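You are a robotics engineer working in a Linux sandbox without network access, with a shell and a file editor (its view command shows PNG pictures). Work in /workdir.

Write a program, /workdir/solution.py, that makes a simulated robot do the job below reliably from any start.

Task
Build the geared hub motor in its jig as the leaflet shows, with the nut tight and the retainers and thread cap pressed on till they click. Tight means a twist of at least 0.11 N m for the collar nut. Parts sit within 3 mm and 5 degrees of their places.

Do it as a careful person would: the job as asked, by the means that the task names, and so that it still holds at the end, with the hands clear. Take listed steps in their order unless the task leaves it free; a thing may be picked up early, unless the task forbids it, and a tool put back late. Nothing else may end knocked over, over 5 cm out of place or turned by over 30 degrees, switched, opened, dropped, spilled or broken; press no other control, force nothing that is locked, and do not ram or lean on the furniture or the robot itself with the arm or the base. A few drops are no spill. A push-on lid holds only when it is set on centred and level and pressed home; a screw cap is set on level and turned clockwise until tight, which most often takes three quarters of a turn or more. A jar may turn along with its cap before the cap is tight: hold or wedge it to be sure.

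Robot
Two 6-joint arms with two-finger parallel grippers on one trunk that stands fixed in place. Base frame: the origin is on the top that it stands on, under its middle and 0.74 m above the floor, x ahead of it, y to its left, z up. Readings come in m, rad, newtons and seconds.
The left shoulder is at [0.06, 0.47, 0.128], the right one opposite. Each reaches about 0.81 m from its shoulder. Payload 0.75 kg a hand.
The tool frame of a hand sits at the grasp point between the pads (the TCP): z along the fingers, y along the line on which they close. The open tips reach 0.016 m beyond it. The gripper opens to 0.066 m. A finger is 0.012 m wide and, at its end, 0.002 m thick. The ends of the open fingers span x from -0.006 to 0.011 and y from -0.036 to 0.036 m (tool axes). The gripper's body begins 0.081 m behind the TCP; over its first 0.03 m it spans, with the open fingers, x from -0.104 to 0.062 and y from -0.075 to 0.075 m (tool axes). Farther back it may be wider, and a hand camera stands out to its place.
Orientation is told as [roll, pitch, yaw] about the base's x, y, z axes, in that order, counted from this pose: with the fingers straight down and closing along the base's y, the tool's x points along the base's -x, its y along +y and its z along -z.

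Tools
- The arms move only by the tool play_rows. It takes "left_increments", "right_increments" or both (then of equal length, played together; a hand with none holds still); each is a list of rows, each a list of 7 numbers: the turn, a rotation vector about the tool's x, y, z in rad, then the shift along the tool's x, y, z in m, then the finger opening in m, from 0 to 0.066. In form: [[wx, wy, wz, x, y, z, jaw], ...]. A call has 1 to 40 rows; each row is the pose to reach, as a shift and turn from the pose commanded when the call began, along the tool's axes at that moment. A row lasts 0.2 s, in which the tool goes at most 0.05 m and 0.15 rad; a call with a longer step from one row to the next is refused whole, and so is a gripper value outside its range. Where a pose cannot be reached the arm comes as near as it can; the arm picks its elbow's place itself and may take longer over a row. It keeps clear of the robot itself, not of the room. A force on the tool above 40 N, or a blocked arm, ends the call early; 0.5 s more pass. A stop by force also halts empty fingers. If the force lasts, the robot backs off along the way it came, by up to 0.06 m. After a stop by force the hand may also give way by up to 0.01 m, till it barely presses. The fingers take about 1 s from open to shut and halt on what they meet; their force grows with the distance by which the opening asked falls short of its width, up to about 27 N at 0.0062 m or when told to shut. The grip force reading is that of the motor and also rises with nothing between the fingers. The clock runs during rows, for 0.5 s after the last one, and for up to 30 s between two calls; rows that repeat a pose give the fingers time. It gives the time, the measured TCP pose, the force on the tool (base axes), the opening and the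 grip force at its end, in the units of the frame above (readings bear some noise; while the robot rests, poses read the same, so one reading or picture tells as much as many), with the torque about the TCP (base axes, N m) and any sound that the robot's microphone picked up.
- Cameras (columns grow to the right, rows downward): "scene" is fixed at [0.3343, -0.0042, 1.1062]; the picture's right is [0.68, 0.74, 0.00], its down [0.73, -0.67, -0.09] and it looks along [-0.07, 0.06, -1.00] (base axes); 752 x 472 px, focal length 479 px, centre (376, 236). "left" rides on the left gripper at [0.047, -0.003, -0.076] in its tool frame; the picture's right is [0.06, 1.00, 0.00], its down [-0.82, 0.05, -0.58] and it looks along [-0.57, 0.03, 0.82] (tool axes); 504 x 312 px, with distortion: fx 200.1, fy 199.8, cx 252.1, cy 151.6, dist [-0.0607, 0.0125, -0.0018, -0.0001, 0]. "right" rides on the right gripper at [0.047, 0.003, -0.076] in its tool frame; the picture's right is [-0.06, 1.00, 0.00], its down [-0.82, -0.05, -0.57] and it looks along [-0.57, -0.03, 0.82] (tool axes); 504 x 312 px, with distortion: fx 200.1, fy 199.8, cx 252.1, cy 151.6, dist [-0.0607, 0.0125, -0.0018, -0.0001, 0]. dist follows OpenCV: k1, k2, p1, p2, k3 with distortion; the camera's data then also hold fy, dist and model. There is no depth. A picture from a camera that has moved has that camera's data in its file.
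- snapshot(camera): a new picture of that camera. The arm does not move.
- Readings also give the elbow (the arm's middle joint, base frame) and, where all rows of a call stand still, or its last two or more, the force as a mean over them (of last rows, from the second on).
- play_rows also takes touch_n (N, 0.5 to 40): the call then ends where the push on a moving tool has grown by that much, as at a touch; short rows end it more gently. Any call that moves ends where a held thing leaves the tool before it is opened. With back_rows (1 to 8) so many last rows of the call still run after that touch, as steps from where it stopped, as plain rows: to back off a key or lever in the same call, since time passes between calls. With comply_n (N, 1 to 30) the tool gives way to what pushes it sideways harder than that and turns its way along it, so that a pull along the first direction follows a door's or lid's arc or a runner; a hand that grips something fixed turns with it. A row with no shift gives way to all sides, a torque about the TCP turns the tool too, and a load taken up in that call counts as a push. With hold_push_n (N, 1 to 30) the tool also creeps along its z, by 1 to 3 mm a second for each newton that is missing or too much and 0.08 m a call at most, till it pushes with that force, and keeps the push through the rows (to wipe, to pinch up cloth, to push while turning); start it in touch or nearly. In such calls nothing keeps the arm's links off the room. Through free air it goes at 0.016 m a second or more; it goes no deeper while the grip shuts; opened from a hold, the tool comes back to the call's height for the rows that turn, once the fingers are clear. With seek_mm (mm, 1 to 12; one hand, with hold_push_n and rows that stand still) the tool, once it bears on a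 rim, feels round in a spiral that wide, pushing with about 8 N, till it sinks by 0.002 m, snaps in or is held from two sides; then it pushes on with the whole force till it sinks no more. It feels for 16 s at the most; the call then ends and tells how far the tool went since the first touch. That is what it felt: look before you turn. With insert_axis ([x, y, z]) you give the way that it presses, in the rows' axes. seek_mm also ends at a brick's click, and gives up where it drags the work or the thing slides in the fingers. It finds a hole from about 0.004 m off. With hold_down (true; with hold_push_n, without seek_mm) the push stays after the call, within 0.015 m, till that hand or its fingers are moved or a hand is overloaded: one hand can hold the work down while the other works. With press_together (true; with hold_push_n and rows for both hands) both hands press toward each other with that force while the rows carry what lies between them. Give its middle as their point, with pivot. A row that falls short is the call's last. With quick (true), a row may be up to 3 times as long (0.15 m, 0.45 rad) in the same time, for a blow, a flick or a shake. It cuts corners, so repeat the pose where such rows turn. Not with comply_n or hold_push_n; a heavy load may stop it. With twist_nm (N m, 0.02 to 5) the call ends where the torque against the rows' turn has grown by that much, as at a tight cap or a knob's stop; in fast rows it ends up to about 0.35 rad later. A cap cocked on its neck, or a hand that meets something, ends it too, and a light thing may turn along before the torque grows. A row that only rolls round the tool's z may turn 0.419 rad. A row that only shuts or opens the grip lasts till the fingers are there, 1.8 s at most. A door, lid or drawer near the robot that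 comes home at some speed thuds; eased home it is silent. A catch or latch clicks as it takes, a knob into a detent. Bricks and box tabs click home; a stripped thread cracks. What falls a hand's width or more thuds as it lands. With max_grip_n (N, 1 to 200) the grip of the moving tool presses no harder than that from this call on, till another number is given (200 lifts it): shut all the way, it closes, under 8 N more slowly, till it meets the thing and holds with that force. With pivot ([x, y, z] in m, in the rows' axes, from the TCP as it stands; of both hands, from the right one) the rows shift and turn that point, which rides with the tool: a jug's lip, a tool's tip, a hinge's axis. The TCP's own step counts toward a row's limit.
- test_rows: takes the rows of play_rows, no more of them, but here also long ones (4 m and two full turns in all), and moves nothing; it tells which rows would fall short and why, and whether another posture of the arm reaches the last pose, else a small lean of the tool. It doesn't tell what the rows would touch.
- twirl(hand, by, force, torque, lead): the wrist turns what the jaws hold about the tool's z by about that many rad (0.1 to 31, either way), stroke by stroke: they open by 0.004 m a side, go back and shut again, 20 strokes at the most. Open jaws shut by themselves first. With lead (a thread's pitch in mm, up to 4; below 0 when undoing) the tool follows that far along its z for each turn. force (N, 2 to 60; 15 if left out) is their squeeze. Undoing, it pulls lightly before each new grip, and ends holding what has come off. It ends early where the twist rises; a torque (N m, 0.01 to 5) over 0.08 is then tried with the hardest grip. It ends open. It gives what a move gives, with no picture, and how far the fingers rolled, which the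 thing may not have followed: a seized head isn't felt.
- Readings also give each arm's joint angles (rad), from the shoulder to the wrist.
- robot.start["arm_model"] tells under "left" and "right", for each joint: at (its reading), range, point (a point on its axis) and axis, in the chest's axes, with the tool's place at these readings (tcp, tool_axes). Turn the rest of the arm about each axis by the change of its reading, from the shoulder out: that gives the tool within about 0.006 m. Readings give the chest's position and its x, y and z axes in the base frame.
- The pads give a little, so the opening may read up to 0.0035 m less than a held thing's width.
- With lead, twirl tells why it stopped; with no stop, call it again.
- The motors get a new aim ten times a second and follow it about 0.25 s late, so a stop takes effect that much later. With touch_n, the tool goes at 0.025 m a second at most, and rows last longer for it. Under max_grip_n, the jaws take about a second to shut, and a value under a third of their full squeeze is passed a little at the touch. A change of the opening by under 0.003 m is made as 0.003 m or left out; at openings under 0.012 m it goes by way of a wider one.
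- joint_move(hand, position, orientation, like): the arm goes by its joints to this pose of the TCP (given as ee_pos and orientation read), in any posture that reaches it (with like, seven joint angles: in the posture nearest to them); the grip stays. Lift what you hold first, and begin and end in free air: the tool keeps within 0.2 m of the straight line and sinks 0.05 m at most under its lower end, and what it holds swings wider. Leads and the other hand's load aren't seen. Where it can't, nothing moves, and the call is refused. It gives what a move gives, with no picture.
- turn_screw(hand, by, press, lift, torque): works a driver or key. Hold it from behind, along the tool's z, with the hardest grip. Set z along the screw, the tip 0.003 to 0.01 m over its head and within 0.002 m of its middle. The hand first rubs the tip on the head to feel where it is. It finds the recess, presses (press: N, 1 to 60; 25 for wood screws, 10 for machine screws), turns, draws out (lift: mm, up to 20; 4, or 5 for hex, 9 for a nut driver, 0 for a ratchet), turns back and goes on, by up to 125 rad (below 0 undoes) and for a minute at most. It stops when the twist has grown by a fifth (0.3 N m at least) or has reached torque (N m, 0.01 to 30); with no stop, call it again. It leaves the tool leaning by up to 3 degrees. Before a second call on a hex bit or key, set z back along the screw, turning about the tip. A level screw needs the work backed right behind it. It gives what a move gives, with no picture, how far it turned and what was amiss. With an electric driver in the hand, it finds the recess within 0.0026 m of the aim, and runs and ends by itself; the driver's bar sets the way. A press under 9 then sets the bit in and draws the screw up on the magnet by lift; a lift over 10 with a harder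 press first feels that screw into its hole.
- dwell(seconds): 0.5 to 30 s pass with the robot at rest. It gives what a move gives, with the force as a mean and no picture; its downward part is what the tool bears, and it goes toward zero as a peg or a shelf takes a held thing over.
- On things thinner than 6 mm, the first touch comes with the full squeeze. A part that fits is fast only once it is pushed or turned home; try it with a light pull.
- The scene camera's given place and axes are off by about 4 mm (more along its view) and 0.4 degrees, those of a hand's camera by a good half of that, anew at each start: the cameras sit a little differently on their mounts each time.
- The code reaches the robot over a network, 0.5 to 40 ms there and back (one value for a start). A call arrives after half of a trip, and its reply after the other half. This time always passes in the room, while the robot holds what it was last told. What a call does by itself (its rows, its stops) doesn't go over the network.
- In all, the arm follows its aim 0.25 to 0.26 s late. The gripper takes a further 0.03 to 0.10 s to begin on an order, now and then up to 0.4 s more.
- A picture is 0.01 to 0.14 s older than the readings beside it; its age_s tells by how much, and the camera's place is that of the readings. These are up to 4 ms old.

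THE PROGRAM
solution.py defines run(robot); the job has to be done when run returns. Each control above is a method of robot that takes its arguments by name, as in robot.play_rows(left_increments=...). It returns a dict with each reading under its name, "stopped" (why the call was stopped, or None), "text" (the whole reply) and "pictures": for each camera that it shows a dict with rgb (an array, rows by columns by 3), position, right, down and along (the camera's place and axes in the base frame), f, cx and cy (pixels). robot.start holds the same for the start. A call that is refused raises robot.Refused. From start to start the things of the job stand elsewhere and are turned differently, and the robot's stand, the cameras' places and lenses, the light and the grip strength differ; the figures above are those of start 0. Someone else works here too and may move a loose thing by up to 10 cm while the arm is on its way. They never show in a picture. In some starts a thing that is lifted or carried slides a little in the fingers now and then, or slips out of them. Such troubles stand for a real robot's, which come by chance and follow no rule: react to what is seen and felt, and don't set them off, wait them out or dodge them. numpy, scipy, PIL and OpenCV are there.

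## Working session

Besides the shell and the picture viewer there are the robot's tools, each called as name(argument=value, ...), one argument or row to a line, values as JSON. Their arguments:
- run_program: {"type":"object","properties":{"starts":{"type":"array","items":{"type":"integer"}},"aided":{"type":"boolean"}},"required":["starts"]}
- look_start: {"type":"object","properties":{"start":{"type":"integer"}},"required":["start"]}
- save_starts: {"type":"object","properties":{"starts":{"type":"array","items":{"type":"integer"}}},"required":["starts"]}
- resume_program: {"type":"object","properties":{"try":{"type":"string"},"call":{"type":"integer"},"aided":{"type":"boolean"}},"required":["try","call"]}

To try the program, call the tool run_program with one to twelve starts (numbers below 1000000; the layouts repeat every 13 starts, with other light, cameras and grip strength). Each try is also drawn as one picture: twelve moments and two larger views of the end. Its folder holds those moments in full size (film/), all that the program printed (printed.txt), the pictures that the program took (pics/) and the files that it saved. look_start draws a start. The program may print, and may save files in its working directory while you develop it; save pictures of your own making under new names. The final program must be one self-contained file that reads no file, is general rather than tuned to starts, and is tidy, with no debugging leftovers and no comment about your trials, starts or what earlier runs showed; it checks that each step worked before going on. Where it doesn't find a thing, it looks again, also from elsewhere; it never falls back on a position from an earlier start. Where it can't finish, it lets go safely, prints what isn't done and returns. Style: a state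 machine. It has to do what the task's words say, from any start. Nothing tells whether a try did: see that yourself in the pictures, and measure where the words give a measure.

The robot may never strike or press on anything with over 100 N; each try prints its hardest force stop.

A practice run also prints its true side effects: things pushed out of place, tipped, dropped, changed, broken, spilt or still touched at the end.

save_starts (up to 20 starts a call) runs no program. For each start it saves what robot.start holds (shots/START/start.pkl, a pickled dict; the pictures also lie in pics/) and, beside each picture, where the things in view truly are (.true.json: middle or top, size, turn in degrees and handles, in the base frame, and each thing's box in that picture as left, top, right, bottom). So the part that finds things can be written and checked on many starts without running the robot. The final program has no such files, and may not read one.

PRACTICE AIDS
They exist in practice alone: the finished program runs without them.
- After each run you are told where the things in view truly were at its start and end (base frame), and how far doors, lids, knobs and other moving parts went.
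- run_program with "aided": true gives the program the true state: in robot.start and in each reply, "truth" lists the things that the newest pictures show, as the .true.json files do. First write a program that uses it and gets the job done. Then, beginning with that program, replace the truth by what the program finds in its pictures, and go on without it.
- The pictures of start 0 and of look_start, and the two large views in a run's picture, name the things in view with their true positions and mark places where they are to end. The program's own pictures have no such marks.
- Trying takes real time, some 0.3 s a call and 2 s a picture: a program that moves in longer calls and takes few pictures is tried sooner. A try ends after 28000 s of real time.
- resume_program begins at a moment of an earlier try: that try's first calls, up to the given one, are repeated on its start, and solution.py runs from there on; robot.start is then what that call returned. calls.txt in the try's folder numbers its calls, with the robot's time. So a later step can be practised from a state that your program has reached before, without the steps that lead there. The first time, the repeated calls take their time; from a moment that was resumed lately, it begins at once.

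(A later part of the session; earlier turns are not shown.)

run_program(
  starts=[0,1,3,4,5,6,11,2],
  aided=true,
)

```text
start 0: the program ran to its end; ended at 541 s after 229 calls; force stops 0; side effects: none; picture: runs/066_start0/film.png
truly, at the start (base frame, m): drive cover middle [0.31, -0.119, 0.009], turned 90.0 degrees; sealed bearing middle [0.157, -0.111, 0.005], turned 121.0 degrees; long axle middle [0.065, -0.235, 0.101], turned 90.0 degrees; planet carrier middle [0.295, -0.278, 0.019], turned 61.0 degrees; planet gear middle [0.158, -0.186, 0.006], turned 77.0 degrees; planet gear middle [0.198, -0.254, 0.006], turned 71.0 degrees; planet gear middle [0.101, -0.345, 0.006], turned 58.0 degrees; rotor bell middle [0.065, -0.15, 0.034], turned 90.0 degrees; small stator middle [0.3, 0.19, 0.019], turned 85.0 degrees; hub shell middle [0.013, 0.153, 0.046], turned 70.0 degrees; top cover middle [0.309, 0.307, 0.008], turned 93.0 degrees; sealed bearing middle [0.178, 0.17, 0.005], turned 122.0 degrees; dust seal middle [0.206, 0.344, 0.005], turned 107.0 degrees; brass spacer middle [0.208, 0.233, 0.007], turned 60.0 degrees; thick washer middle [0.2, 0.425, 0.016], turned 90.0 degrees; gear retainer middle [0.272, 0.124, 0.005], turned 80.0 degrees
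truly, at the end (base frame, m): drive cover middle [0.17, 0.04, 0.049], turned 105.0 degrees; sealed bearing middle [0.157, -0.111, 0.005], turned 121.0 degrees; long axle middle [0.069, -0.189, 0.098], turned 89.0 degrees; planet carrier middle [0.295, -0.278, 0.019], turned 61.0 degrees; planet gear middle [0.158, -0.186, 0.006], turned 77.0 degrees; planet gear middle [0.198, -0.254, 0.006], turned 71.0 degrees; planet gear middle [0.101, -0.345, 0.006], turned 58.0 degrees; rotor bell middle [0.065, -0.149, 0.034], turned 90.0 degrees; small stator middle [0.3, 0.19, 0.019], turned 85.0 degrees; hub shell middle [0.013, 0.153, 0.046], turned 70.0 degrees; top cover middle [0.309, 0.307, 0.008], turned 93.0 degrees; sealed bearing middle [0.17, 0.04, 0.055], turned 122.0 degrees; dust seal middle [0.206, 0.344, 0.005], turned 107.0 degrees; brass spacer middle [0.208, 0.233, 0.007], turned 60.0 degrees; thick washer middle [0.2, 0.425, 0.016], turned 90.0 degrees; gear retainer middle [0.272, 0.124, 0.005], turned 80.0 degrees
Stopped: the axle slipped out of the fingers. Not fitted: axle, carrier.
calls 229 real 836 cpu 133 mem 357 2DROP 2reco 2sear 2insp 2searx2

start 1: the program ran to its end; ended at 587 s after 259 calls; force stops 0; side effects: none; picture: runs/066_start1/film.png
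truly, at the start (base frame, m): drive cover middle [0.277, -0.144, 0.009], turned 92.0 degrees; sealed bearing middle [0.056, -0.065, 0.005], turned 90.0 degrees; long axle middle [0.065, -0.235, 0.101], turned 90.0 degrees; planet carrier middle [0.315, -0.28, 0.019], turned 111.0 degrees; planet gear middle [0.159, -0.161, 0.006], turned 62.0 degrees; planet gear middle [0.172, -0.229, 0.006], turned 60.0 degrees; planet gear middle [0.125, -0.311, 0.006], turned 98.0 degrees; rotor bell middle [0.065, -0.15, 0.034], turned 90.0 degrees; small stator middle [0.32, 0.188, 0.019], turned 105.0 degrees; hub shell middle [0.035, 0.194, 0.046], turned 72.0 degrees; top cover middle [0.303, 0.323, 0.008], turned 88.0 degrees; sealed bearing middle [0.169, 0.23, 0.005], turned 123.0 degrees; dust seal middle [0.168, 0.371, 0.005], turned 100.0 degrees; brass spacer middle [0.108, 0.358, 0.007], turned 97.0 degrees; thick washer middle [0.2, 0.425, 0.016], turned 90.0 degrees; gear retainer middle [0.361, 0.022, 0.005], turned 87.0 degrees
truly, at the end (base frame, m): drive cover middle [0.17, 0.04, 0.049], turned 108.0 degrees; sealed bearing middle [0.17, 0.04, 0.055], turned 106.0 degrees; long axle middle [0.052, -0.02, 0.01], turned 179.0 degrees; planet carrier middle [0.315, -0.28, 0.019], turned 111.0 degrees; planet gear middle [0.159, -0.161, 0.006], turned 62.0 degrees; planet gear middle [0.172, -0.229, 0.006], turned 60.0 degrees; planet gear middle [0.125, -0.311, 0.006], turned 98.0 degrees; rotor bell middle [0.065, -0.15, 0.034], turned 90.0 degrees; small stator middle [0.32, 0.188, 0.019], turned 105.0 degrees; hub shell middle [0.035, 0.194, 0.046], turned 72.0 degrees; top cover middle [0.303, 0.323, 0.008], turned 88.0 degrees; sealed bearing middle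 [0.169, 0.23, 0.005], turned 123.0 degrees; dust seal middle [0.168, 0.371, 0.005], turned 100.0 degrees; brass spacer middle [0.108, 0.358, 0.007], turned 97.0 degrees; thick washer middle [0.2, 0.425, 0.016], turned 90.0 degrees; gear retainer middle [0.361, 0.022, 0.005], turned 87.0 degrees
Stopped: the axle slipped out of the fingers. Not fitted: axle, carrier.
calls 259 real 888 cpu 135 mem 382 2DROP 2reco 2sear 2inspx2 2searx2 2inspx3

start 3: the program ran to its end; ended at 559 s after 247 calls; force stops 0; side effects: none; picture: runs/066_start3/film.png
truly, at the start (base frame, m): drive cover middle [0.299, -0.14, 0.009], turned 96.0 degrees; sealed bearing middle [0.156, -0.081, 0.005], turned 109.0 degrees; long axle middle [0.065, -0.235, 0.101], turned 90.0 degrees; planet carrier middle [0.324, -0.304, 0.019], turned 101.0 degrees; planet gear middle [0.154, -0.163, 0.006], turned 94.0 degrees; planet gear middle [0.146, -0.247, 0.006], turned 104.0 degrees; planet gear middle [0.068, -0.314, 0.006], turned 81.0 degrees; rotor bell middle [0.065, -0.15, 0.034], turned 90.0 degrees; small stator middle [0.317, 0.183, 0.019], turned 77.0 degrees; hub shell middle [0.022, 0.229, 0.046], turned 85.0 degrees; top cover middle [0.312, 0.321, 0.008], turned 98.0 degrees; sealed bearing middle [0.144, 0.219, 0.005], turned 106.0 degrees; dust seal middle [0.146, 0.283, 0.005], turned 85.0 degrees; brass spacer middle [0.125, 0.337, 0.007], turned 74.0 degrees; thick washer middle [0.2, 0.425, 0.016], turned 90.0 degrees; gear retainer middle [0.362, 0.026, 0.005], turned 109.0 degrees
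truly, at the end (base frame, m): drive cover middle [0.17, 0.04, 0.049], turned 126.0 degrees; sealed bearing middle [0.156, -0.081, 0.005], turned 109.0 degrees; long axle middle [0.132, -0.062, 0.064], turned 159.0 degrees; planet carrier middle [0.324, -0.304, 0.019], turned 101.0 degrees; planet gear middle [0.154, -0.163, 0.006], turned 94.0 degrees; planet gear middle [0.146, -0.247, 0.006], turned 104.0 degrees; planet gear middle [0.068, -0.314, 0.006], turned 81.0 degrees; rotor bell middle [0.064, -0.15, 0.034], turned 90.0 degrees; small stator middle [0.317, 0.183, 0.019], turned 77.0 degrees; hub shell middle [0.022, 0.229, 0.046], turned 85.0 degrees; top cover middle [0.312, 0.321, 0.008], turned 98.0 degrees; sealed bearing middle [0.17, 0.04, 0.055], turned 90.0 degrees; dust seal middle [0.146, 0.283, 0.005], turned 85.0 degrees; brass spacer middle [0.125, 0.337, 0.007], turned 74.0 degrees; thick washer middle [0.2, 0.425, 0.016], turned 90.0 degrees; gear retainer middle [0.362, 0.026, 0.005], turned 109.0 degrees
Stopped: the axle slipped out of the fingers. Not fitted: axle, carrier.
calls 247 real 876 cpu 136 mem 366 2DROP 2reco 2sear 2insp 2sear 2inspx2 2sear

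start 4: the program ran to its end; ended at 496 s after 262 calls; force stops 0; side effects: none; picture: runs/066_start4/film.png
truly, at the start (base frame, m): drive cover middle [0.329, -0.217, 0.009], turned 87.0 degrees; sealed bearing middle [0.236, -0.151, 0.005], turned 96.0 degrees; long axle middle [0.115, -0.285, 0.101], turned 90.0 degrees; planet carrier middle [0.343, -0.372, 0.019], turned 64.0 degrees; planet gear middle [0.22, -0.225, 0.006], turned 122.0 degrees; planet gear middle [0.228, -0.288, 0.006], turned 83.0 degrees; planet gear middle [0.169, -0.387, 0.006], turned 82.0 degrees; rotor bell middle [0.115, -0.2, 0.034], turned 90.0 degrees; small stator middle [0.352, 0.104, 0.019], turned 89.0 degrees; hub shell middle [0.062, 0.16, 0.046], turned 95.0 degrees; top cover middle [0.351, 0.282, 0.008], turned 102.0 degrees; sealed bearing middle [0.269, 0.111, 0.005], turned 87.0 degrees; dust seal middle [0.105, 0.3, 0.005], turned 91.0 degrees; brass spacer middle [0.204, 0.165, 0.007], turned 83.0 degrees; thick washer middle [0.25, 0.375, 0.016], turned 90.0 degrees; gear retainer middle [0.332, -0.094, 0.005], turned 76.0 degrees
truly, at the end (base frame, m): drive cover middle [0.22, -0.01, 0.049], turned 116.0 degrees; long axle middle [0.22, -0.01, 0.105], turned 83.0 degrees; planet carrier middle [0.22, -0.009, 0.082], turned -77.0 degrees; planet gear middle [0.22, -0.225, 0.006], turned 122.0 degrees; planet gear middle [0.228, -0.288, 0.006], turned 83.0 degrees; planet gear middle [0.169, -0.387, 0.006], turned 82.0 degrees; rotor bell middle [0.115, -0.2, 0.034], turned 90.0 degrees; small stator middle [0.352, 0.104, 0.019], turned 89.0 degrees; hub shell middle [0.062, 0.16, 0.046], turned 95.0 degrees; top cover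 middle [0.351, 0.282, 0.008], turned 102.0 degrees; sealed bearing middle [0.269, 0.111, 0.005], turned 87.0 degrees; brass spacer middle [0.204, 0.165, 0.007], turned 83.0 degrees; thick washer middle [0.25, 0.375, 0.016], turned 90.0 degrees; gear retainer middle [0.332, -0.094, 0.005], turned 76.0 degrees; gear retainer middle [0.401, -0.057, 0.005], turned 120.0 degrees; gear retainer middle [0.331, -0.059, 0.005], turned 112.0 degrees
The hub motor is built.
calls 262 real 861 cpu 108 mem 351 2DROP 2reco 2sear 2insp 2inse

start 5: the program ran to its end; ended at 1183 s after 829 calls; force stops 0; side effects: none; picture: runs/066_start5/film.png
truly, at the start (base frame, m): drive cover middle [0.311, -0.124, 0.009], turned 79.0 degrees; planet carrier middle [0.342, -0.267, 0.019], turned 90.0 degrees; planet gear middle [0.183, -0.151, 0.006], turned 57.0 degrees; planet gear middle [0.18, -0.22, 0.006], turned 120.0 degrees; planet gear middle [0.229, -0.298, 0.006], turned 70.0 degrees; rotor bell middle [0.065, -0.15, 0.034], turned 90.0 degrees; small stator middle [0.317, 0.181, 0.019], turned 103.0 degrees; hub shell middle [0.047, 0.225, 0.046], turned 108.0 degrees; top cover middle [0.296, 0.323, 0.008], turned 83.0 degrees; sealed bearing middle [0.187, 0.223, 0.005], turned 108.0 degrees; dust seal middle [0.17, 0.368, 0.005], turned 86.0 degrees; brass spacer middle [0.179, 0.281, 0.007], turned 95.0 degrees; thick washer middle [0.2, 0.425, 0.016], turned 90.0 degrees; gear retainer middle [0.219, -0.1, 0.005], turned 93.0 degrees; gear retainer middle [0.347, 0.105, 0.005], turned 54.0 degrees; gear retainer middle [0.294, 0.108, 0.005], turned 104.0 degrees
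truly, at the end (base frame, m): drive cover middle [0.17, 0.04, 0.049], turned 94.0 degrees; sealed bearing middle [0.159, -0.073, 0.005], turned 90.0 degrees; long axle middle [0.17, 0.044, 0.128], turned -121.0 degrees; planet carrier middle [0.342, -0.267, 0.019], turned 90.0 degrees; planet gear middle [0.183, -0.151, 0.006], turned 57.0 degrees; planet gear middle [0.18, -0.22, 0.006], turned 120.0 degrees; planet gear middle [0.229, -0.298, 0.006], turned 70.0 degrees; rotor bell middle [0.065, -0.15, 0.034], turned 90.0 degrees; small stator middle [0.317, 0.181, 0.019], turned 103.0 degrees; hub shell middle [-0.005, 0.278, 0.046], turned 108.0 degrees; top cover middle [0.296, 0.323, 0.008], turned 83.0 degrees; sealed bearing middle [0.17, 0.04, 0.055], turned 78.0 degrees; dust seal middle [0.17, 0.368, 0.005], turned 86.0 degrees; brass spacer middle [0.179, 0.281, 0.007], turned 95.0 degrees; thick washer middle [0.2, 0.425, 0.016], turned 90.0 degrees; gear retainer middle [0.219, -0.1, 0.005], turned 93.0 degrees
Stopped: the axle would not go in. Not fitted: axle, carrier.
calls 829 real 1835 cpu 175 mem 375 2DROP 2reco 2sear 2inspx2 2checx2 2searx2 2insp 2insex6 2set_ 2insex6 2set_ 2insex6 2set_ 2insex3 2set_ 2insex3 2set_ 2insex6 2set_ 2insex6 2set_ 2insex6 2set_ 2inse

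start 6: the program ran to its end; ended at 465 s after 216 calls; force stops 0; side effects: none; picture: runs/066_start6/film.png
truly, at the start (base frame, m): drive cover middle [0.288, -0.176, 0.009], turned 98.0 degrees; sealed bearing middle [0.155, -0.162, 0.005], turned 82.0 degrees; long axle middle [0.065, -0.285, 0.101], turned 90.0 degrees; planet carrier middle [0.301, -0.304, 0.019], turned 87.0 degrees; planet gear middle [0.18, -0.222, 0.006], turned 87.0 degrees; planet gear middle [0.215, -0.283, 0.006], turned 80.0 degrees; planet gear middle [0.249, -0.391, 0.006], turned 109.0 degrees; rotor bell middle [0.065, -0.2, 0.034], turned 90.0 degrees; small stator middle [0.322, 0.105, 0.019], turned 84.0 degrees; hub shell middle [0.006, 0.179, 0.046], turned 71.0 degrees; top cover middle [0.279, 0.258, 0.008], turned 93.0 degrees; sealed bearing middle [0.19, 0.134, 0.005], turned 63.0 degrees; dust seal middle [0.181, 0.232, 0.005], turned 108.0 degrees; brass spacer middle [0.041, 0.308, 0.007], turned 81.0 degrees; thick washer middle [0.2, 0.375, 0.016], turned 90.0 degrees; gear retainer middle [0.305, -0.056, 0.005], turned 86.0 degrees
truly, at the end (base frame, m): drive cover middle [0.17, -0.01, 0.049], turned 128.0 degrees; sealed bearing middle [0.171, -0.01, 0.055], turned 98.0 degrees; long axle middle [0.111, -0.123, 0.008], turned 37.0 degrees; planet carrier middle [0.301, -0.304, 0.019], turned 87.0 degrees; planet gear middle [0.18, -0.222, 0.006], turned 87.0 degrees; planet gear middle [0.215, -0.283, 0.006], turned 80.0 degrees; planet gear middle [0.249, -0.391, 0.006], turned 109.0 degrees; rotor bell middle [0.065, -0.2, 0.034], turned 85.0 degrees; small stator middle [0.322, 0.105, 0.019], turned 84.0 degrees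; hub shell middle [0.006, 0.179, 0.046], turned 71.0 degrees; top cover middle [0.279, 0.258, 0.008], turned 93.0 degrees; sealed bearing middle [0.19, 0.134, 0.005], turned 63.0 degrees; dust seal middle [0.181, 0.232, 0.005], turned 108.0 degrees; brass spacer middle [0.041, 0.308, 0.007], turned 81.0 degrees; thick washer middle [0.2, 0.375, 0.016], turned 90.0 degrees; gear retainer middle [0.305, -0.056, 0.005], turned 86.0 degrees
Stopped: the axle lies where no arm can take it. Not fitted: axle, carrier.
calls 216 real 767 cpu 124 mem 365 2DROP 2reco 2sear 2inspx2 2sear 2insp 2sear 2insp

start 11: the program ran to its end; ended at 448 s after 221 calls; force stops 0; side effects: none; picture: runs/066_start11/film.png
truly, at the start (base frame, m): drive cover middle [0.304, -0.229, 0.009], turned 88.0 degrees; sealed bearing middle [0.263, -0.128, 0.005], turned 97.0 degrees; long axle middle [0.065, -0.285, 0.101], turned 90.0 degrees; planet carrier middle [0.324, -0.366, 0.019], turned 93.0 degrees; planet gear middle [0.153, -0.211, 0.006], turned 107.0 degrees; planet gear middle [0.196, -0.306, 0.006], turned 83.0 degrees; planet gear middle [0.208, -0.383, 0.006], turned 99.0 degrees; rotor bell middle [0.065, -0.2, 0.034], turned 90.0 degrees; small stator middle [0.321, 0.133, 0.019], turned 110.0 degrees; hub shell middle [0.017, 0.135, 0.046], turned 83.0 degrees; top cover middle [0.322, 0.29, 0.008], turned 90.0 degrees; sealed bearing middle [0.194, 0.154, 0.005], turned 105.0 degrees; dust seal middle [0.142, 0.325, 0.005], turned 65.0 degrees; brass spacer middle [0.049, 0.315, 0.007], turned 96.0 degrees; thick washer middle [0.2, 0.375, 0.016], turned 90.0 degrees; gear retainer middle [0.322, -0.051, 0.005], turned 69.0 degrees
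truly, at the end (base frame, m): drive cover middle [0.17, -0.01, 0.049], turned 118.0 degrees; sealed bearing middle [0.263, -0.128, 0.005], turned 97.0 degrees; long axle middle [0.049, -0.03, 0.008], turned 170.0 degrees; planet carrier middle [0.324, -0.366, 0.019], turned 93.0 degrees; planet gear middle [0.153, -0.211, 0.006], turned 107.0 degrees; planet gear middle [0.196, -0.306, 0.006], turned 83.0 degrees; planet gear middle [0.208, -0.383, 0.006], turned 99.0 degrees; rotor bell middle [0.065, -0.2, 0.034], turned 90.0 degrees; small stator middle [0.321, 0.133, 0.019], turned 110.0 degrees; hub shell middle [0.017, 0.135, 0.046], turned 83.0 degrees; top cover middle [0.322, 0.29, 0.008], turned 90.0 degrees; sealed bearing middle [0.17, -0.01, 0.055], turned 91.0 degrees; thick washer middle [0.2, 0.375, 0.016], turned 90.0 degrees; gear retainer middle [0.181, -0.122, 0.005], turned 86.0 degrees; gear retainer middle [0.322, -0.051, 0.005], turned 69.0 degrees; gear retainer middle [0.343, -0.003, 0.005], turned 129.0 degrees
Stopped: the axle lies where no arm can take it. Not fitted: axle, carrier.
calls 221 real 771 cpu 127 mem 361 2DROP 2reco 2sear 2insp 2sear 2inspx3 2sear 2inspx3

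start 2: the program ran to its end; ended at 492 s after 245 calls; force stops 0; side effects: none; picture: runs/066_start2/film.png
truly, at the start (base frame, m): drive cover middle [0.313, -0.159, 0.009], turned 92.0 degrees; sealed bearing middle [0.052, -0.112, 0.005], turned 92.0 degrees; long axle middle [0.065, -0.285, 0.101], turned 90.0 degrees; planet carrier middle [0.306, -0.351, 0.019], turned 68.0 degrees; planet gear middle [0.199, -0.331, 0.006], turned 76.0 degrees; rotor bell middle [0.065, -0.2, 0.034], turned 90.0 degrees; small stator middle [0.336, 0.155, 0.019], turned 105.0 degrees; hub shell middle [0.018, 0.166, 0.046], turned 110.0 degrees; top cover middle [0.293, 0.292, 0.008], turned 92.0 degrees; sealed bearing middle [0.235, 0.128, 0.005], turned 56.0 degrees; dust seal middle [0.173, 0.242, 0.005], turned 102.0 degrees; brass spacer middle [-0.016, 0.288, 0.007], turned 105.0 degrees; thick washer middle [0.2, 0.375, 0.016], turned 90.0 degrees; gear retainer middle [0.345, -0.019, 0.005], turned 102.0 degrees; gear retainer middle [0.306, -0.066, 0.005], turned 112.0 degrees; gear retainer middle [0.337, 0.038, 0.005], turned 92.0 degrees
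truly, at the end (base frame, m): drive cover middle [0.17, -0.009, 0.049], turned 122.0 degrees; long axle middle [0.17, -0.009, 0.105], turned 85.0 degrees; planet carrier middle [0.17, -0.009, 0.082], turned -74.0 degrees; planet gear middle [0.155, -0.133, 0.006], turned 78.0 degrees; planet gear middle [0.195, -0.232, 0.006], turned 115.0 degrees; planet gear middle [0.199, -0.331, 0.006], turned 76.0 degrees; rotor bell middle [0.065, -0.2, 0.034], turned 90.0 degrees; small stator middle [0.336, 0.155, 0.019], turned 105.0 degrees; hub shell middle [0.018, 0.166, 0.046], turned 110.0 degrees; top cover middle [0.293, 0.292, 0.008], turned 92.0 degrees; sealed bearing middle [0.235, 0.128, 0.005], turned 56.0 degrees; dust seal middle [0.173, 0.242, 0.005], turned 102.0 degrees; brass spacer middle [-0.016, 0.288, 0.007], turned 105.0 degrees; thick washer middle [0.2, 0.375, 0.016], turned 90.0 degrees; gear retainer middle [0.345, -0.019, 0.005], turned 102.0 degrees; gear retainer middle [0.306, -0.066, 0.005], turned 112.0 degrees
The hub motor is built.
calls 245 real 885 cpu 120 mem 348 2DROP 2reco 2sear 2insp
```

```bash
cd /workdir && for s in 0 1 3 4 5 6 11 2; do echo "== $s"; grep -E "DROP|missing|plan |SETBACK|BUG|^[A-Z_]+ 2" runs/066_start$s/log.txt | sed -n '/DROP/,$p' | cut -c1-230 | head -14; done
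```

```text
== 0
  DROP axle 0.43 [  80. -163.  102.]
  SETBACK dropped
RECOVER 2 axle call 147 t 344 real 637
SEARCH 2 axle call 149 t 347 real 639
  missing ['axle'] leads [('L', array([  59., -243.,  101.]))] truth [('long axle', [0.069, -0.189, 0.098], 18)]
CHOOSE 2 axle call 155 t 0 real 651
INSPECT 2 axle call 155 t 0 real 651
  missing ['axle'] leads [] truth [('long axle', [0.069, -0.189, 0.098], 18)]
CHOOSE 2 axle call 161 t 0 real 663
SEARCH 2 axle call 161 t 0 real 663
  missing ['axle'] leads [] truth [('long axle', [0.069, -0.189, 0.098], 18)]
CHOOSE 2 axle call 191 t 0 real 737
SEARCH 2 axle call 191 t 0 real 737
  missing ['axle'] leads [] truth [('long axle', [0.069, -0.189, 0.098], 18)]
== 1
  DROP axle 0.65 [123. -49. 113.]
  SETBACK dropped
RECOVER 2 axle call 153 t 348 real 638
SEARCH 2 axle call 155 t 351 real 640
  missing ['axle'] leads [('A', array([ 54., -16.,   5.])), ('A', array([ 56., -31.,   7.]))] truth [('long axle', [0.052, -0.02, 0.01], 93)]
CHOOSE 2 axle call 161 t 0 real 653
INSPECT 2 axle call 161 t 0 real 653
  missing ['axle'] leads [('A', array([ 56., -31.,   7.]))] truth [('long axle', [0.052, -0.02, 0.01], 93)]
CHOOSE 2 axle call 167 t 0 real 664
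INSPECT 2 axle call 167 t 0 real 664
  missing ['axle'] leads [] truth [('long axle', [0.052, -0.02, 0.01], 93)]
CHOOSE 2 axle call 173 t 0 real 678
SEARCH 2 axle call 173 t 0 real 678
  missing ['axle'] leads [] truth [('long axle', [0.052, -0.02, 0.01], 93)]
== 3
  DROP axle 0.50 [ 102. -111.  106.]
  SETBACK dropped
RECOVER 2 axle call 153 t 350 real 656
SEARCH 2 axle call 155 t 353 real 659
  missing ['axle'] leads [('A', array([140., -66.,  69.]))] truth [('long axle', [0.132, -0.062, 0.064], 90)]
CHOOSE 2 axle call 161 t 0 real 671
INSPECT 2 axle call 161 t 0 real 671
  missing ['axle'] leads [] truth [('long axle', [0.132, -0.062, 0.064], 90)]
CHOOSE 2 axle call 167 t 0 real 682
SEARCH 2 axle call 167 t 0 real 682
  missing ['axle'] leads [('A', array([138., -62.,  49.])), ('A', array([140., -64.,  65.]))] truth [('long axle', [0.132, -0.062, 0.064], 90)]
CHOOSE 2 axle call 197 t 0 real 760
INSPECT 2 axle call 197 t 0 real 760
  missing ['axle'] leads [('A', array([140., -64.,  65.]))] truth [('long axle', [0.132, -0.062, 0.064], 90)]
== 4
  DROP axle 0.33 [ 113. -257.   99.]
  SETBACK dropped
RECOVER 2 axle call 151 t 327 real 618
SEARCH 2 axle call 153 t 329 real 620
  missing ['axle'] leads [('L', array([ 104., -280.,  101.]))] truth [('long axle', [0.114, -0.28, 0.101], 4)]
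CHOOSE 2 axle call 159 t 0 real 633
INSPECT 2 axle call 159 t 0 real 633
  missing [] leads [] truth [('long axle', [0.114, -0.28, 0.101], 4)]
CHOOSE 2 axle call 165 t 0 real 645
  plan right to bearing m4.3 at [ 105. -286.    8.] lean 10 twist -2 -> 3
REACH 2 axle call 165 t 0 real 645
GRASP 2 axle call 168 t 0 real 650
CARRY 2 axle call 174 t 360 real 658
ALIGN 2 axle call 177 t 367 real 671
== 5
  DROP axle 0.66 [139. -26. 113.]
  SETBACK dropped
RECOVER 2 axle call 160 t 354 real 669
SEARCH 2 axle call 162 t 358 real 672
  missing ['axle'] leads [('A', array([61., -3., 15.])), ('A', array([58.,  2.,  6.]))] truth [('long axle', [0.054, 0.001, 0.008], 91)]
CHOOSE 2 axle call 168 t 0 real 684
INSPECT 2 axle call 168 t 0 real 684
  missing ['axle'] leads [('A', array([58.,  2.,  6.]))] truth [('long axle', [0.054, 0.001, 0.008], 91)]
CHOOSE 2 axle call 174 t 0 real 696
INSPECT 2 axle call 174 t 0 real 696
  missing [] leads [] truth [('long axle', [0.054, 0.001, 0.008], 91)]
CHOOSE 2 axle call 181 t 0 real 716
  plan left to bearing m2.9 at [ 52. -91.  14.] lean -0 twist 175 -> -15
REACH 2 axle call 181 t 0 real 716
== 6
  DROP axle 0.48 [  82. -186.   99.]
  SETBACK dropped
RECOVER 2 axle call 146 t 329 real 612
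SEARCH 2 axle call 148 t 331 real 614
  missing ['axle'] leads [('A', array([ 109., -120.,    6.])), ('A', array([ 106., -128.,   19.]))] truth [('long axle', [0.111, -0.123, 0.008], 91)]
CHOOSE 2 axle call 154 t 0 real 626
INSPECT 2 axle call 154 t 0 real 626
  missing ['axle'] leads [('A', array([ 106., -128.,   19.]))] truth [('long axle', [0.111, -0.123, 0.008], 91)]
CHOOSE 2 axle call 160 t 0 real 637
INSPECT 2 axle call 160 t 0 real 637
  missing ['axle'] leads [] truth [('long axle', [0.111, -0.123, 0.008], 91)]
CHOOSE 2 axle call 166 t 0 real 645
SEARCH 2 axle call 166 t 0 real 645
  missing ['axle'] leads [('A', array([ 110., -121.,    6.]))] truth [('long axle', [0.111, -0.123, 0.008], 91)]
== 11
  DROP axle 0.66 [114. -68. 104.]
  SETBACK dropped
RECOVER 2 axle call 157 t 352 real 651
SEARCH 2 axle call 159 t 354 real 653
  missing ['axle'] leads [('A', array([ 52., -29.,   9.]))] truth [('long axle', [0.049, -0.03, 0.008], 91)]
CHOOSE 2 axle call 165 t 0 real 666
INSPECT 2 axle call 165 t 0 real 666
  missing [] leads [] truth [('long axle', [0.049, -0.03, 0.008], 91)]
CHOOSE 2 axle call 171 t 0 real 676
SEARCH 2 axle call 171 t 0 real 677
  missing ['axle'] leads [('A', array([  38., -113.,   10.])), ('A', array([ 44., -79.,   5.])), ('A', array([ 53., -29.,  10.]))] truth [('long axle', [0.049, -0.03, 0.008], 91)]
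CHOOSE 2 axle call 177 t 0 real 689
INSPECT 2 axle call 177 t 0 real 689
  missing ['axle'] leads [('A', array([ 44., -79.,   5.])), ('A', array([ 53., -29.,  10.]))] truth [('long axle', [0.049, -0.03, 0.008], 91)]
== 2
  DROP axle 0.07 [  68. -283.   72.]
  SETBACK dropped
RECOVER 2 axle call 143 t 325 real 642
SEARCH 2 axle call 145 t 327 real 644
  missing ['axle'] leads [('L', array([  68., -286.,  101.]))] truth [('long axle', [0.065, -0.285, 0.101], 0)]
CHOOSE 2 axle call 151 t 0 real 657
INSPECT 2 axle call 151 t 0 real 657
  missing [] leads [] truth [('long axle', [0.065, -0.285, 0.101], 0)]
CHOOSE 2 axle call 157 t 0 real 668
  plan right to bearing m4.4 at [  68. -286.    8.] lean -0 twist -13 -> -1
REACH 2 axle call 157 t 0 real 670
GRASP 2 axle call 160 t 0 real 675
CARRY 2 axle call 168 t 362 real 684
ALIGN 2 axle call 171 t 368 real 692
```

```bash
cd /workdir && sed -n '/^REACH 2 axle call 181/,$p' runs/066_start5/log.txt | cut -c1-200 | head -150
```

```text
REACH 2 axle call 181 t 0 real 716
GRASP 2 axle call 184 t 0 real 727
      185 tip [ 11.2 169.7  29.2] F [0.2 0.3 1.2] T 0.02 w 41.7 
      186 tip [ 11.8 171.1   1.3] F [-0.6 -0.3  2.4] T 0.02 w 41.7 
      187 tip [ 11.8 169.2   0.5] F [ 1.  -1.3  0.1] T -0.04 w 41.7 
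      188 tip [ 12.3 169.2   0.5] F [ 0.  -0.6  1.8] T -0.05 w 11.6 
    look left #189 jump [0. 0. 0.] left [0. 0. 0.]
    fit axle s0.73 at [ 51.6 -91.   14.3] d [ 0.1 -0.   0. ] [-0.3 -0.1  0. ] tilt 92.9 ERR [0.6 0.6 1.7] tilt 91
      190 tip [ 10.9 168.6 203.1] F [ 0.3 -1.1 -3.4] T -0.02 w 11.6 
      191 part [-110.5   37.9   40.4] tilt 0.3 F [ 0.1 -1.  -4.3] T 0.01 w 11.2 
CARRY 2 axle call 191 t 423 real 745
    look left #192 jump [-0.12 -0.14  0.06] left [-0.07 -0.06  0.02]
    fit axle s0.39 at [54.7 79.  40. ] d [-8.3  1.6 -0.3] [ 0.8  2.8 -0.2] tilt 2.6 ERR [-1.8 36.8 -7.1] tilt 28
    fit axle s0.41 at [54.7 70.9 36.4] d [-8.4 -6.5  0.1] [-2.2  2.8  0.2] tilt 3.4 ERR [ -1.8  33.6 -10.7] tilt 28
    fit axle s0.46 at [57.  31.8 46.1] d [ -6.  -45.5   5.8] [-13.6   1.9  -1. ] tilt 13.8 ERR [-0.7 12.8 -3.5] tilt 28
ALIGN 2 axle call 195 t 435 real 761
    look left #196 jump [-0.01 -0.06 -0.04] left [-0.01 -0.03 -0.02]
    fit axle s0.38 at [172.8  38.   72.2] d [-1.  -1.1  0.1] [-0.3  0.4 -0. ] tilt 0.6 ERR [  3.9 -35.5  -6.8] tilt 27
    fit axle s0.40 at [173.   36.6  68.1] d [-0.7 -2.4 -0. ] [-0.9  0.3 -0.1] tilt 1.1 ERR [  3.9 -35.8 -10.9] tilt 27
    fit axle s0.42 at [168.5  76.   71.9] d [-5.4 36.9 -0.2] [11.1  1.8 -1.3] tilt 11.1 ERR [  1.6 -15.9  -8.9] tilt 27
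      197 part [-0.  -0.4 63.8] tilt 0.1 F [ 2.2 -5.9  0.9] T 0.01 w 11.2 
INSERT 2 axle call 197 t 437 real 765
      198 part [-0.  -0.2 61.2] tilt 0.2 F [ 1.8 -7.3  0.7] T 0.02 w 11.2 
      199 part [ 0.5 -0.6 58.5] tilt 0.2 F [ 2.4 -7.6 -0.3] T -0.03 w 11.2 
      200 part [-0.   0.3 55.5] tilt 0.1 F [ 2.  -6.8  0.9] T -0.02 w 11.2 
      201 part [-0.7 -0.7 53.8] tilt 0.2 F [-0.2  1.  -1.8] T 0.01 w 11.2 
      202 part [ 0.5 -0.  52.7] tilt 0.1 F [ 1.2 -2.9 -0.6] T -0.03 w 11.2 
      203 part [ 0.5  0.4 44.4] tilt 0.1 F [ 2.1 -5.7  1.1] T -0.02 w 11.2 
      204 part [ 0.1 -0.2 36.7] tilt 0.1 F [ 2.6 -6.2  0.9] T -0.02 w 11.2 
      205 part [ 0.1 -0.2 28.2] tilt 0.1 F [ 1.9 -6.4  0. ] T -0.01 w 11.2 
      206 part [ 0.1 -0.3 19.7] tilt 0.1 F [ 2.  -5.8  0.1] T 0.01 w 11.2 
      207 part [-0.3  0.3 13.2] tilt 0.2 F [ 1.9 -5.7  1.3] T 0.05 w 11.2 
      208 part [-0.2  0.2 11.6] tilt 0.1 F [ 1.4 -5.4  0.9] T 0.04 w 11.2 
RELEASE 2 axle call 208 t 452 real 780
      209 tip [ -0.5  -0.5 175.9] F [-0.4  0.7 -2.9] T 0.01 w 11.2 
      210 tip [ -0.9  -1.  175.8] F [ 0.  -2.3  0.8] T 0.01 w 42.2 
      211 tip [ -0.5  -0.2 236.9] F [-1.8  4.8 -2.8] T 0.02 w 42.2 
CHECK 2 axle call 211 t 456 real 783
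    look left #213 jump [ 0.06 -0.07  0.04] left [ 0.04 -0.05  0.03]
    look left #215 jump [-0.05  0.04 -0.03] left [-0.03  0.03 -0.02]
    fit axle s0.20 at [173.8  38.   12.6] d [ 0.3 -1.6  0.6] [-0.3  0.   0. ] tilt 0.3 ERR [  19.5 -148.7   77.6] tilt 75
    fit axle s0.18 at [174.2  37.5  11.4] d [ 0.4 -0.5 -1.2] [-0.2 -0.1  0. ] tilt 0.5 ERR [  19.6 -148.8   76.3] tilt 75
CHECK 2 axle call 215 t 0 real 791
    look left #217 jump [-0.03 -0.01 -0.  ] left [-0.01 -0.   -0.  ]
    look left #219 jump [ 0.02  0.04 -0.02] left [ 0.04  0.03 -0.01]
    look left #221 jump [ 0.07 -0.04 -0.01] left [ 0.06 -0.03 -0.  ]
    look left #223 jump [-0.   -0.16  0.1 ] left [-0.   -0.11  0.07]
    fit axle s0.18 at [172.8  37.8  13.9] d [-0.7 -1.8  1.9] [-0.5  0.5 -0. ] tilt 0.7 ERR [  19.2 -148.5   78.9] tilt 75
    fit axle s0.17 at [174.8  41.6   8.8] d [ 1.2  2.  -3.2] [0.3 0.2 0. ] tilt 0.3 ERR [  20.6 -146.    73.8] tilt 75
SEARCH 2 axle call 223 t 0 real 803
    look left #225 jump [0.04 0.03 0.04] left [0.03 0.02 0.03]
    look left #227 jump [ 0.01 -0.04  0.02] left [ 0.01 -0.03  0.02]
    look left #229 jump [ 0.09  0.08 -0.04] left [ 0.06  0.04 -0.03]
  missing ['axle'] leads [] truth [('long axle', [0.151, 0.187, 0.028], 75)]
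CHOOSE 2 axle call 229 t 0 real 815
SEARCH 2 axle call 229 t 0 real 815
    look left #231 jump [ 0.01 -0.02  0.07] left [ 0.02 -0.    0.02]
    look left #233 jump [ 0.09 -0.    0.03] left [0.03 0.01 0.02]
    look left #235 jump [ 0.03  0.08 -0.05] left [ 0.02  0.06 -0.03]
    look left #237 jump [-0.1   0.01 -0.07] left [-0.07  0.01 -0.05]
    look left #239 jump [0.01 0.11 0.01] left [-0.01  0.07  0.  ]
    look left #241 jump [ 0.03  0.01 -0.04] left [ 0.02  0.   -0.02]
    look left #243 jump [ 0.01 -0.04  0.08] left [-0.   -0.03  0.07]
    look right #246 jump [0. 0. 0.] left [0. 0. 0.]
    look right #248 jump [-0.05  0.1   0.03] left [-0.02  0.04  0.02]
    look right #250 jump [-0.07  0.09  0.01] left [-0.04  0.05  0.  ]
    look right #252 jump [-0.03  0.06  0.1 ] left [-0.02  0.03  0.06]
    look right #254 jump [-0.03  0.11 -0.19] left [-0.02  0.08 -0.13]
    look right #256 jump [-0.06 -0.06  0.01] left [-0.05 -0.03  0.01]
    look right #258 jump [-0.18 -0.08  0.06] left [-0.11 -0.05  0.05]
  missing ['axle'] leads [('A', array([157., 190.,  37.])), ('A', array([156., 187.,  25.]))] truth [('long axle', [0.151, 0.187, 0.028], 75)]
CHOOSE 2 axle call 258 t 0 real 881
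INSPECT 2 axle call 258 t 0 real 881
    look left #261 jump [-0.06  0.02  0.07] left [-0.04  0.    0.06]
    look left #263 jump [-0.04 -0.09  0.  ] left [-0.03 -0.07  0.01]
    look left #265 jump [ 0.21 -0.07  0.07] left [ 0.16 -0.05  0.05]
  missing [] leads [('A', array([156., 187.,  25.]))] truth [('long axle', [0.151, 0.187, 0.028], 75)]
CHOOSE 2 axle call 265 t 0 real 899
  plan left to bearing m4.4 at [155. 275.  -2.] lean -0 twist -15 -> -15
REACH 2 axle call 265 t 0 real 900
GRASP 2 axle call 267 t 0 real 902
      268 tip [  -1.7 -159.1   74.5] F [-1.2 -1.3  2. ] T -0.01 w 42.0 
      269 tip [  -2.1 -158.5   47. ] F [-1.3  0.1  1.7] T 0.01 w 42.0 
      270 tip [  -1.  -159.5   46.9] F [ 0.6 -0.8  0.8] T 0.01 w 42.0 
      271 tip [   0.3 -159.7   46.4] F [-0.8 -0.1 -0.1] T 0.02 w 11.6 
    look left #272 jump [0. 0. 0.] left [0. 0. 0.]
    fit axle s0.70 at [155.7 274.9  -2.2] d [ 0.5 -0.2  0. ] [1.2 0.7 0. ] tilt 71.1 ERR [ 0.9 -0.2 -0.1] tilt 75
      273 tip [  -0.1 -160.7  202.6] F [ 1.  -0.9 -3.4] T 0.01 w 11.6 
      274 part [-19.1  73.   40.2] tilt 0.2 F [-0.8  0.7 -3.8] T 0.02 w 11.2 
CARRY 2 axle call 274 t 590 real 915
    look left #275 jump [-0.03  0.03 -0.02] left [-0.03  0.03 -0.02]
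    fit axle s0.52 at [155.2 135.2  39.6] d [ 0.9 22.5 -0.4] [ 7.6 -0.3  0. ] tilt 7.7 ERR [-0.7 -3.4  3.7] tilt 13
    fit axle s0.46 at [155.6 126.2  33.3] d [ 1.2 13.5 -0.6] [ 4.3 -0.4 -0.1] tilt 4.4 ERR [-0.5 -7.1 -2. ] tilt 13
    fit axle s0.81 at [155.6 146.8  38.6] d [ 1.3 34.1 -1.4] [12.7 -0.4 -0.1] tilt 12.8 ERR [-0.5  0.1  1.3] tilt 13
ALIGN 2 axle call 277 t 594 real 921
    look left #278 jump [ 0.04 -0.06 -0.04] left [ 0.04 -0.05 -0.03]
    fit axle s0.86 at [173.2  40.   72.2] d [ 0.  -0.2 -0.2] [-0.1 -0.   0.1] tilt 0.1 ERR [-0.2 -0.3  1.2] tilt 0
    fit axle s0.84 at [173.5  36.3  62.5] d [ 0.3 -4.   0.2] [-1.4 -0.1  0. ] tilt 1.2 ERR [-0.1 -2.  -8.5] tilt 0
    fit axle s0.85 at [173.3  40.   71.6] d [ 0.1 -0.2 -0.8] [ 0.1 -0.   0.1] tilt 0.3 ERR [-0.1 -0.6  0.5] tilt 0
      279 part [ 0.6  0.1 63. ] tilt 0.2 F [ 1.6 -4.8  0.6] T 0.00 w 11.2 
      280 part [ 0.4 -0.6 61.9] tilt 0.1 F [-0.6 -2.2 -2.3] T 0.03 w 11.2 
      281 part [-0.5 -0.1 62. ] tilt 0.3 F [-0.5 -0.2 -2. ] T 0.04 w 11.2 
INSERT 2 axle call 281 t 597 real 925
      282 part [ 0.4 -0.5 59.5] tilt 0.3 F [ 2.1 -4.8  0.7] T -0.03 w 11.2 
      283 part [-0.3 -1.4 59.1] tilt 0.4 F [ 0.9 -4.6  2.7] T -0.01 w 11.2 
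      284 part [ 0.  -1.  56.7] tilt 0.2 F [-0.5  1.2 -0.8] T 0.03 w 11.2 
      285 part [ 0.4 -1.  54.5] tilt 0.2 F [ 1.  -2.8 -1. ] T 0.00 w 11.2 
      286 part [ 0.1 -1.  51.4] tilt 0.1 F [ 2.  -4.8 -1.3] T 0.02 w 11.2 
      287 part [ 0.3 -0.6 42.7] tilt 0.1 F [ 0.9 -5.5 -0.7] T 0.00 w 11.2 
      288 part [-0.  -0.2 36.5] tilt 0.4 F [ 0.9 -4.3  1.4] T -0.03 w 11.2 
      289 part [ 1.  -5.  36.4] tilt 1.4 F [0.  0.3 9.1] T -0.03 w 11.2 
      290 part [-0.2 -0.4 36.4] tilt 0.0 F [-0.7  3.7 -1. ] T 0.01 w 11.2 
      291 part [ 0.  -1.6 36.3] tilt 0.3 F [ 0.6 -4.3  7.3] T -0.02 w 11.2 
      292 part [ 0.2 -2.  36.4] tilt 0.4 F [-1.2  1.  10.4] T 0.00 w 11.2 
      293 part [-0.3  0.9 36.5] tilt 0.1 F [-0.9  1.1 12.8] T -0.01 w 11.2 
      294 part [-0.2 -0.1 44.5] tilt 0.4 F [-1.3  3.8 -4.1] T 0.01 w 11.2 
ALIGN 2 axle call 294 t 613 real 948
    look left #295 jump [-0.03 -0.12 -0.08] left [-0.03 -0.1  -0.07]
    fit axle s0.83 at [174.   39.4  43.8] d [ 0.4  0.1 -0.4] [-0.  -0.1 -0. ] tilt 0.3 ERR [ 0.5 -0.3  0.8] tilt 0
    fit axle s0.82 at [174.1  35.8  34.3] d [ 0.5 -3.5  0.1] [-1.2 -0.2  0. ] tilt 0.9 ERR [ 0.5 -1.9 -8.8] tilt 0
    fit axle s0.85 at [174.   39.4  42.3] d [ 0.4  0.1 -1.9] [ 0.4 -0.1  0. ] tilt 0.7 ERR [ 0.5 -0.9 -0.7] tilt 0
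      296 part [ 0.4 -1.1 39.9] tilt 0.1 F [ 2.  -5.3  0.1] T 0.01 w 11.2 
      297 part [-0.1 -0.4 38.8] tilt 0.3 F [-0.4 -1.6 -2.3] T -0.01 w 11.2 
INSERT 2 axle call 297 t 615 real 953
      298 part [ 0.2 -0.3 36.6] tilt 0.2 F [ 1.1 -5.2 -0.6] T -0.03 w 11.1 
      299 part [ 0.7 -2.4 35.8] tilt 0.5 F [0.7 0.4 7.4] T -0.03 w 11.2 
      300 part [ 0.6 -2.4 35.8] tilt 0.5 F [-0.3 -0.1  6.7] T 0.04 w 11.2 
      301 part [ 0.6 -2.3 35.8] tilt 0.5 F [ 1.2 -1.8  8.3] T -0.01 w 11.2 
      302 part [ 0.8 -0.6 44.3] tilt 0.1 F [-2.   4.1 -3.9] T 0.02 w 11.2 
ALIGN 2 axle call 302 t 621 real 961
    look left #303 jump [-0.01 -0.03 -0.04] left [-0.01 -0.02 -0.03]
    fit axle s0.85 at [173.6  40.   43.7] d [-0.8  1.2 -0.1] [0.4 0.3 0. ] tilt 0.4 ERR [0.4 0.4 0.7] tilt 0
    fit axle s0.83 at [173.7  38.5  39.9] d [-0.7 -0.4  0.1] [-0.1  0.2 -0. ] tilt 0.3 ERR [ 0.4 -0.3 -3.1] tilt 0
    fit axle s0.86 at [173.6  40.   42.8] d [-0.8  1.2 -1.1] [0.7 0.3 0.1] tilt 0.6 ERR [ 0.4 -0.1 -0.2] tilt 0
      304 part [ 0.7 -0.4 38.2] tilt 0.1 F [ 1.1 -5.1 -0.1] T 0.02 w 11.2 
INSERT 2 axle call 304 t 623 real 966
      305 part [ 0.9  0.1 36.3] tilt 0.1 F [ 1.  -5.3  0.7] T 0.01 w 11.2 
      306 part [ 1.5 -1.6 35.8] tilt 0.4 F [ 0.5 -4.4  2.4] T -0.03 w 11.2 
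      307 part [ 1.3 -1.6 35.8] tilt 0.4 F [-0.2 -0.3  1.5] T 0.04 w 11.2 
      308 part [ 1.2 -0.8 35.8] tilt 0.3 F [-0.7  0.7 11. ] T -0.02 w 11.2 
      309 part [ 1.4 -0.5 43.6] tilt 0.1 F [-0.8  3.2 -4.2] T 0.02 w 11.2 
ALIGN 2 axle call 309 t 628 real 974
    look left #310 jump [0.   0.06 0.01] left [0.01 0.05 0.01]
    fit axle s0.87 at [173.7  39.7  42.9] d [-1.3  0.8 -0.2] [0.3 0.5 0. ] tilt 0.5 ERR [-0.1  0.3 -0.1] tilt 0
    fit axle s0.85 at [174.2  38.3  39.2] d [-0.8 -0.6  0.1] [-0.2  0.3 -0. ] tilt 0.4 ERR [ 0.1 -0.3 -3.8] tilt 0
    fit axle s0.90 at [173.7  39.7  41.4] d [-1.3  0.8 -1.7] [0.7 0.6 0. ] tilt 0.8 ERR [ 0.1 -0.4 -1.6] tilt 0
      311 part [-0.4  0.5 39.6] tilt 0.1 F [-1.   4.3 -4.3] T 0.01 w 11.2 
      312 part [ 0.3  0.3 39.7] tilt 0.2 F [-2.   3.4 -3.5] T 0.01 w 11.2 
      313 part [-0.4  0.3 39.7] tilt 0.2 F [-0.4  3.1 -3.7] T 0.01 w 11.2 
      314 part [-0.4  0.3 39.7] tilt 0.2 F [-0.4  0.2 -1.4] T 0.01 w 11.2 
```

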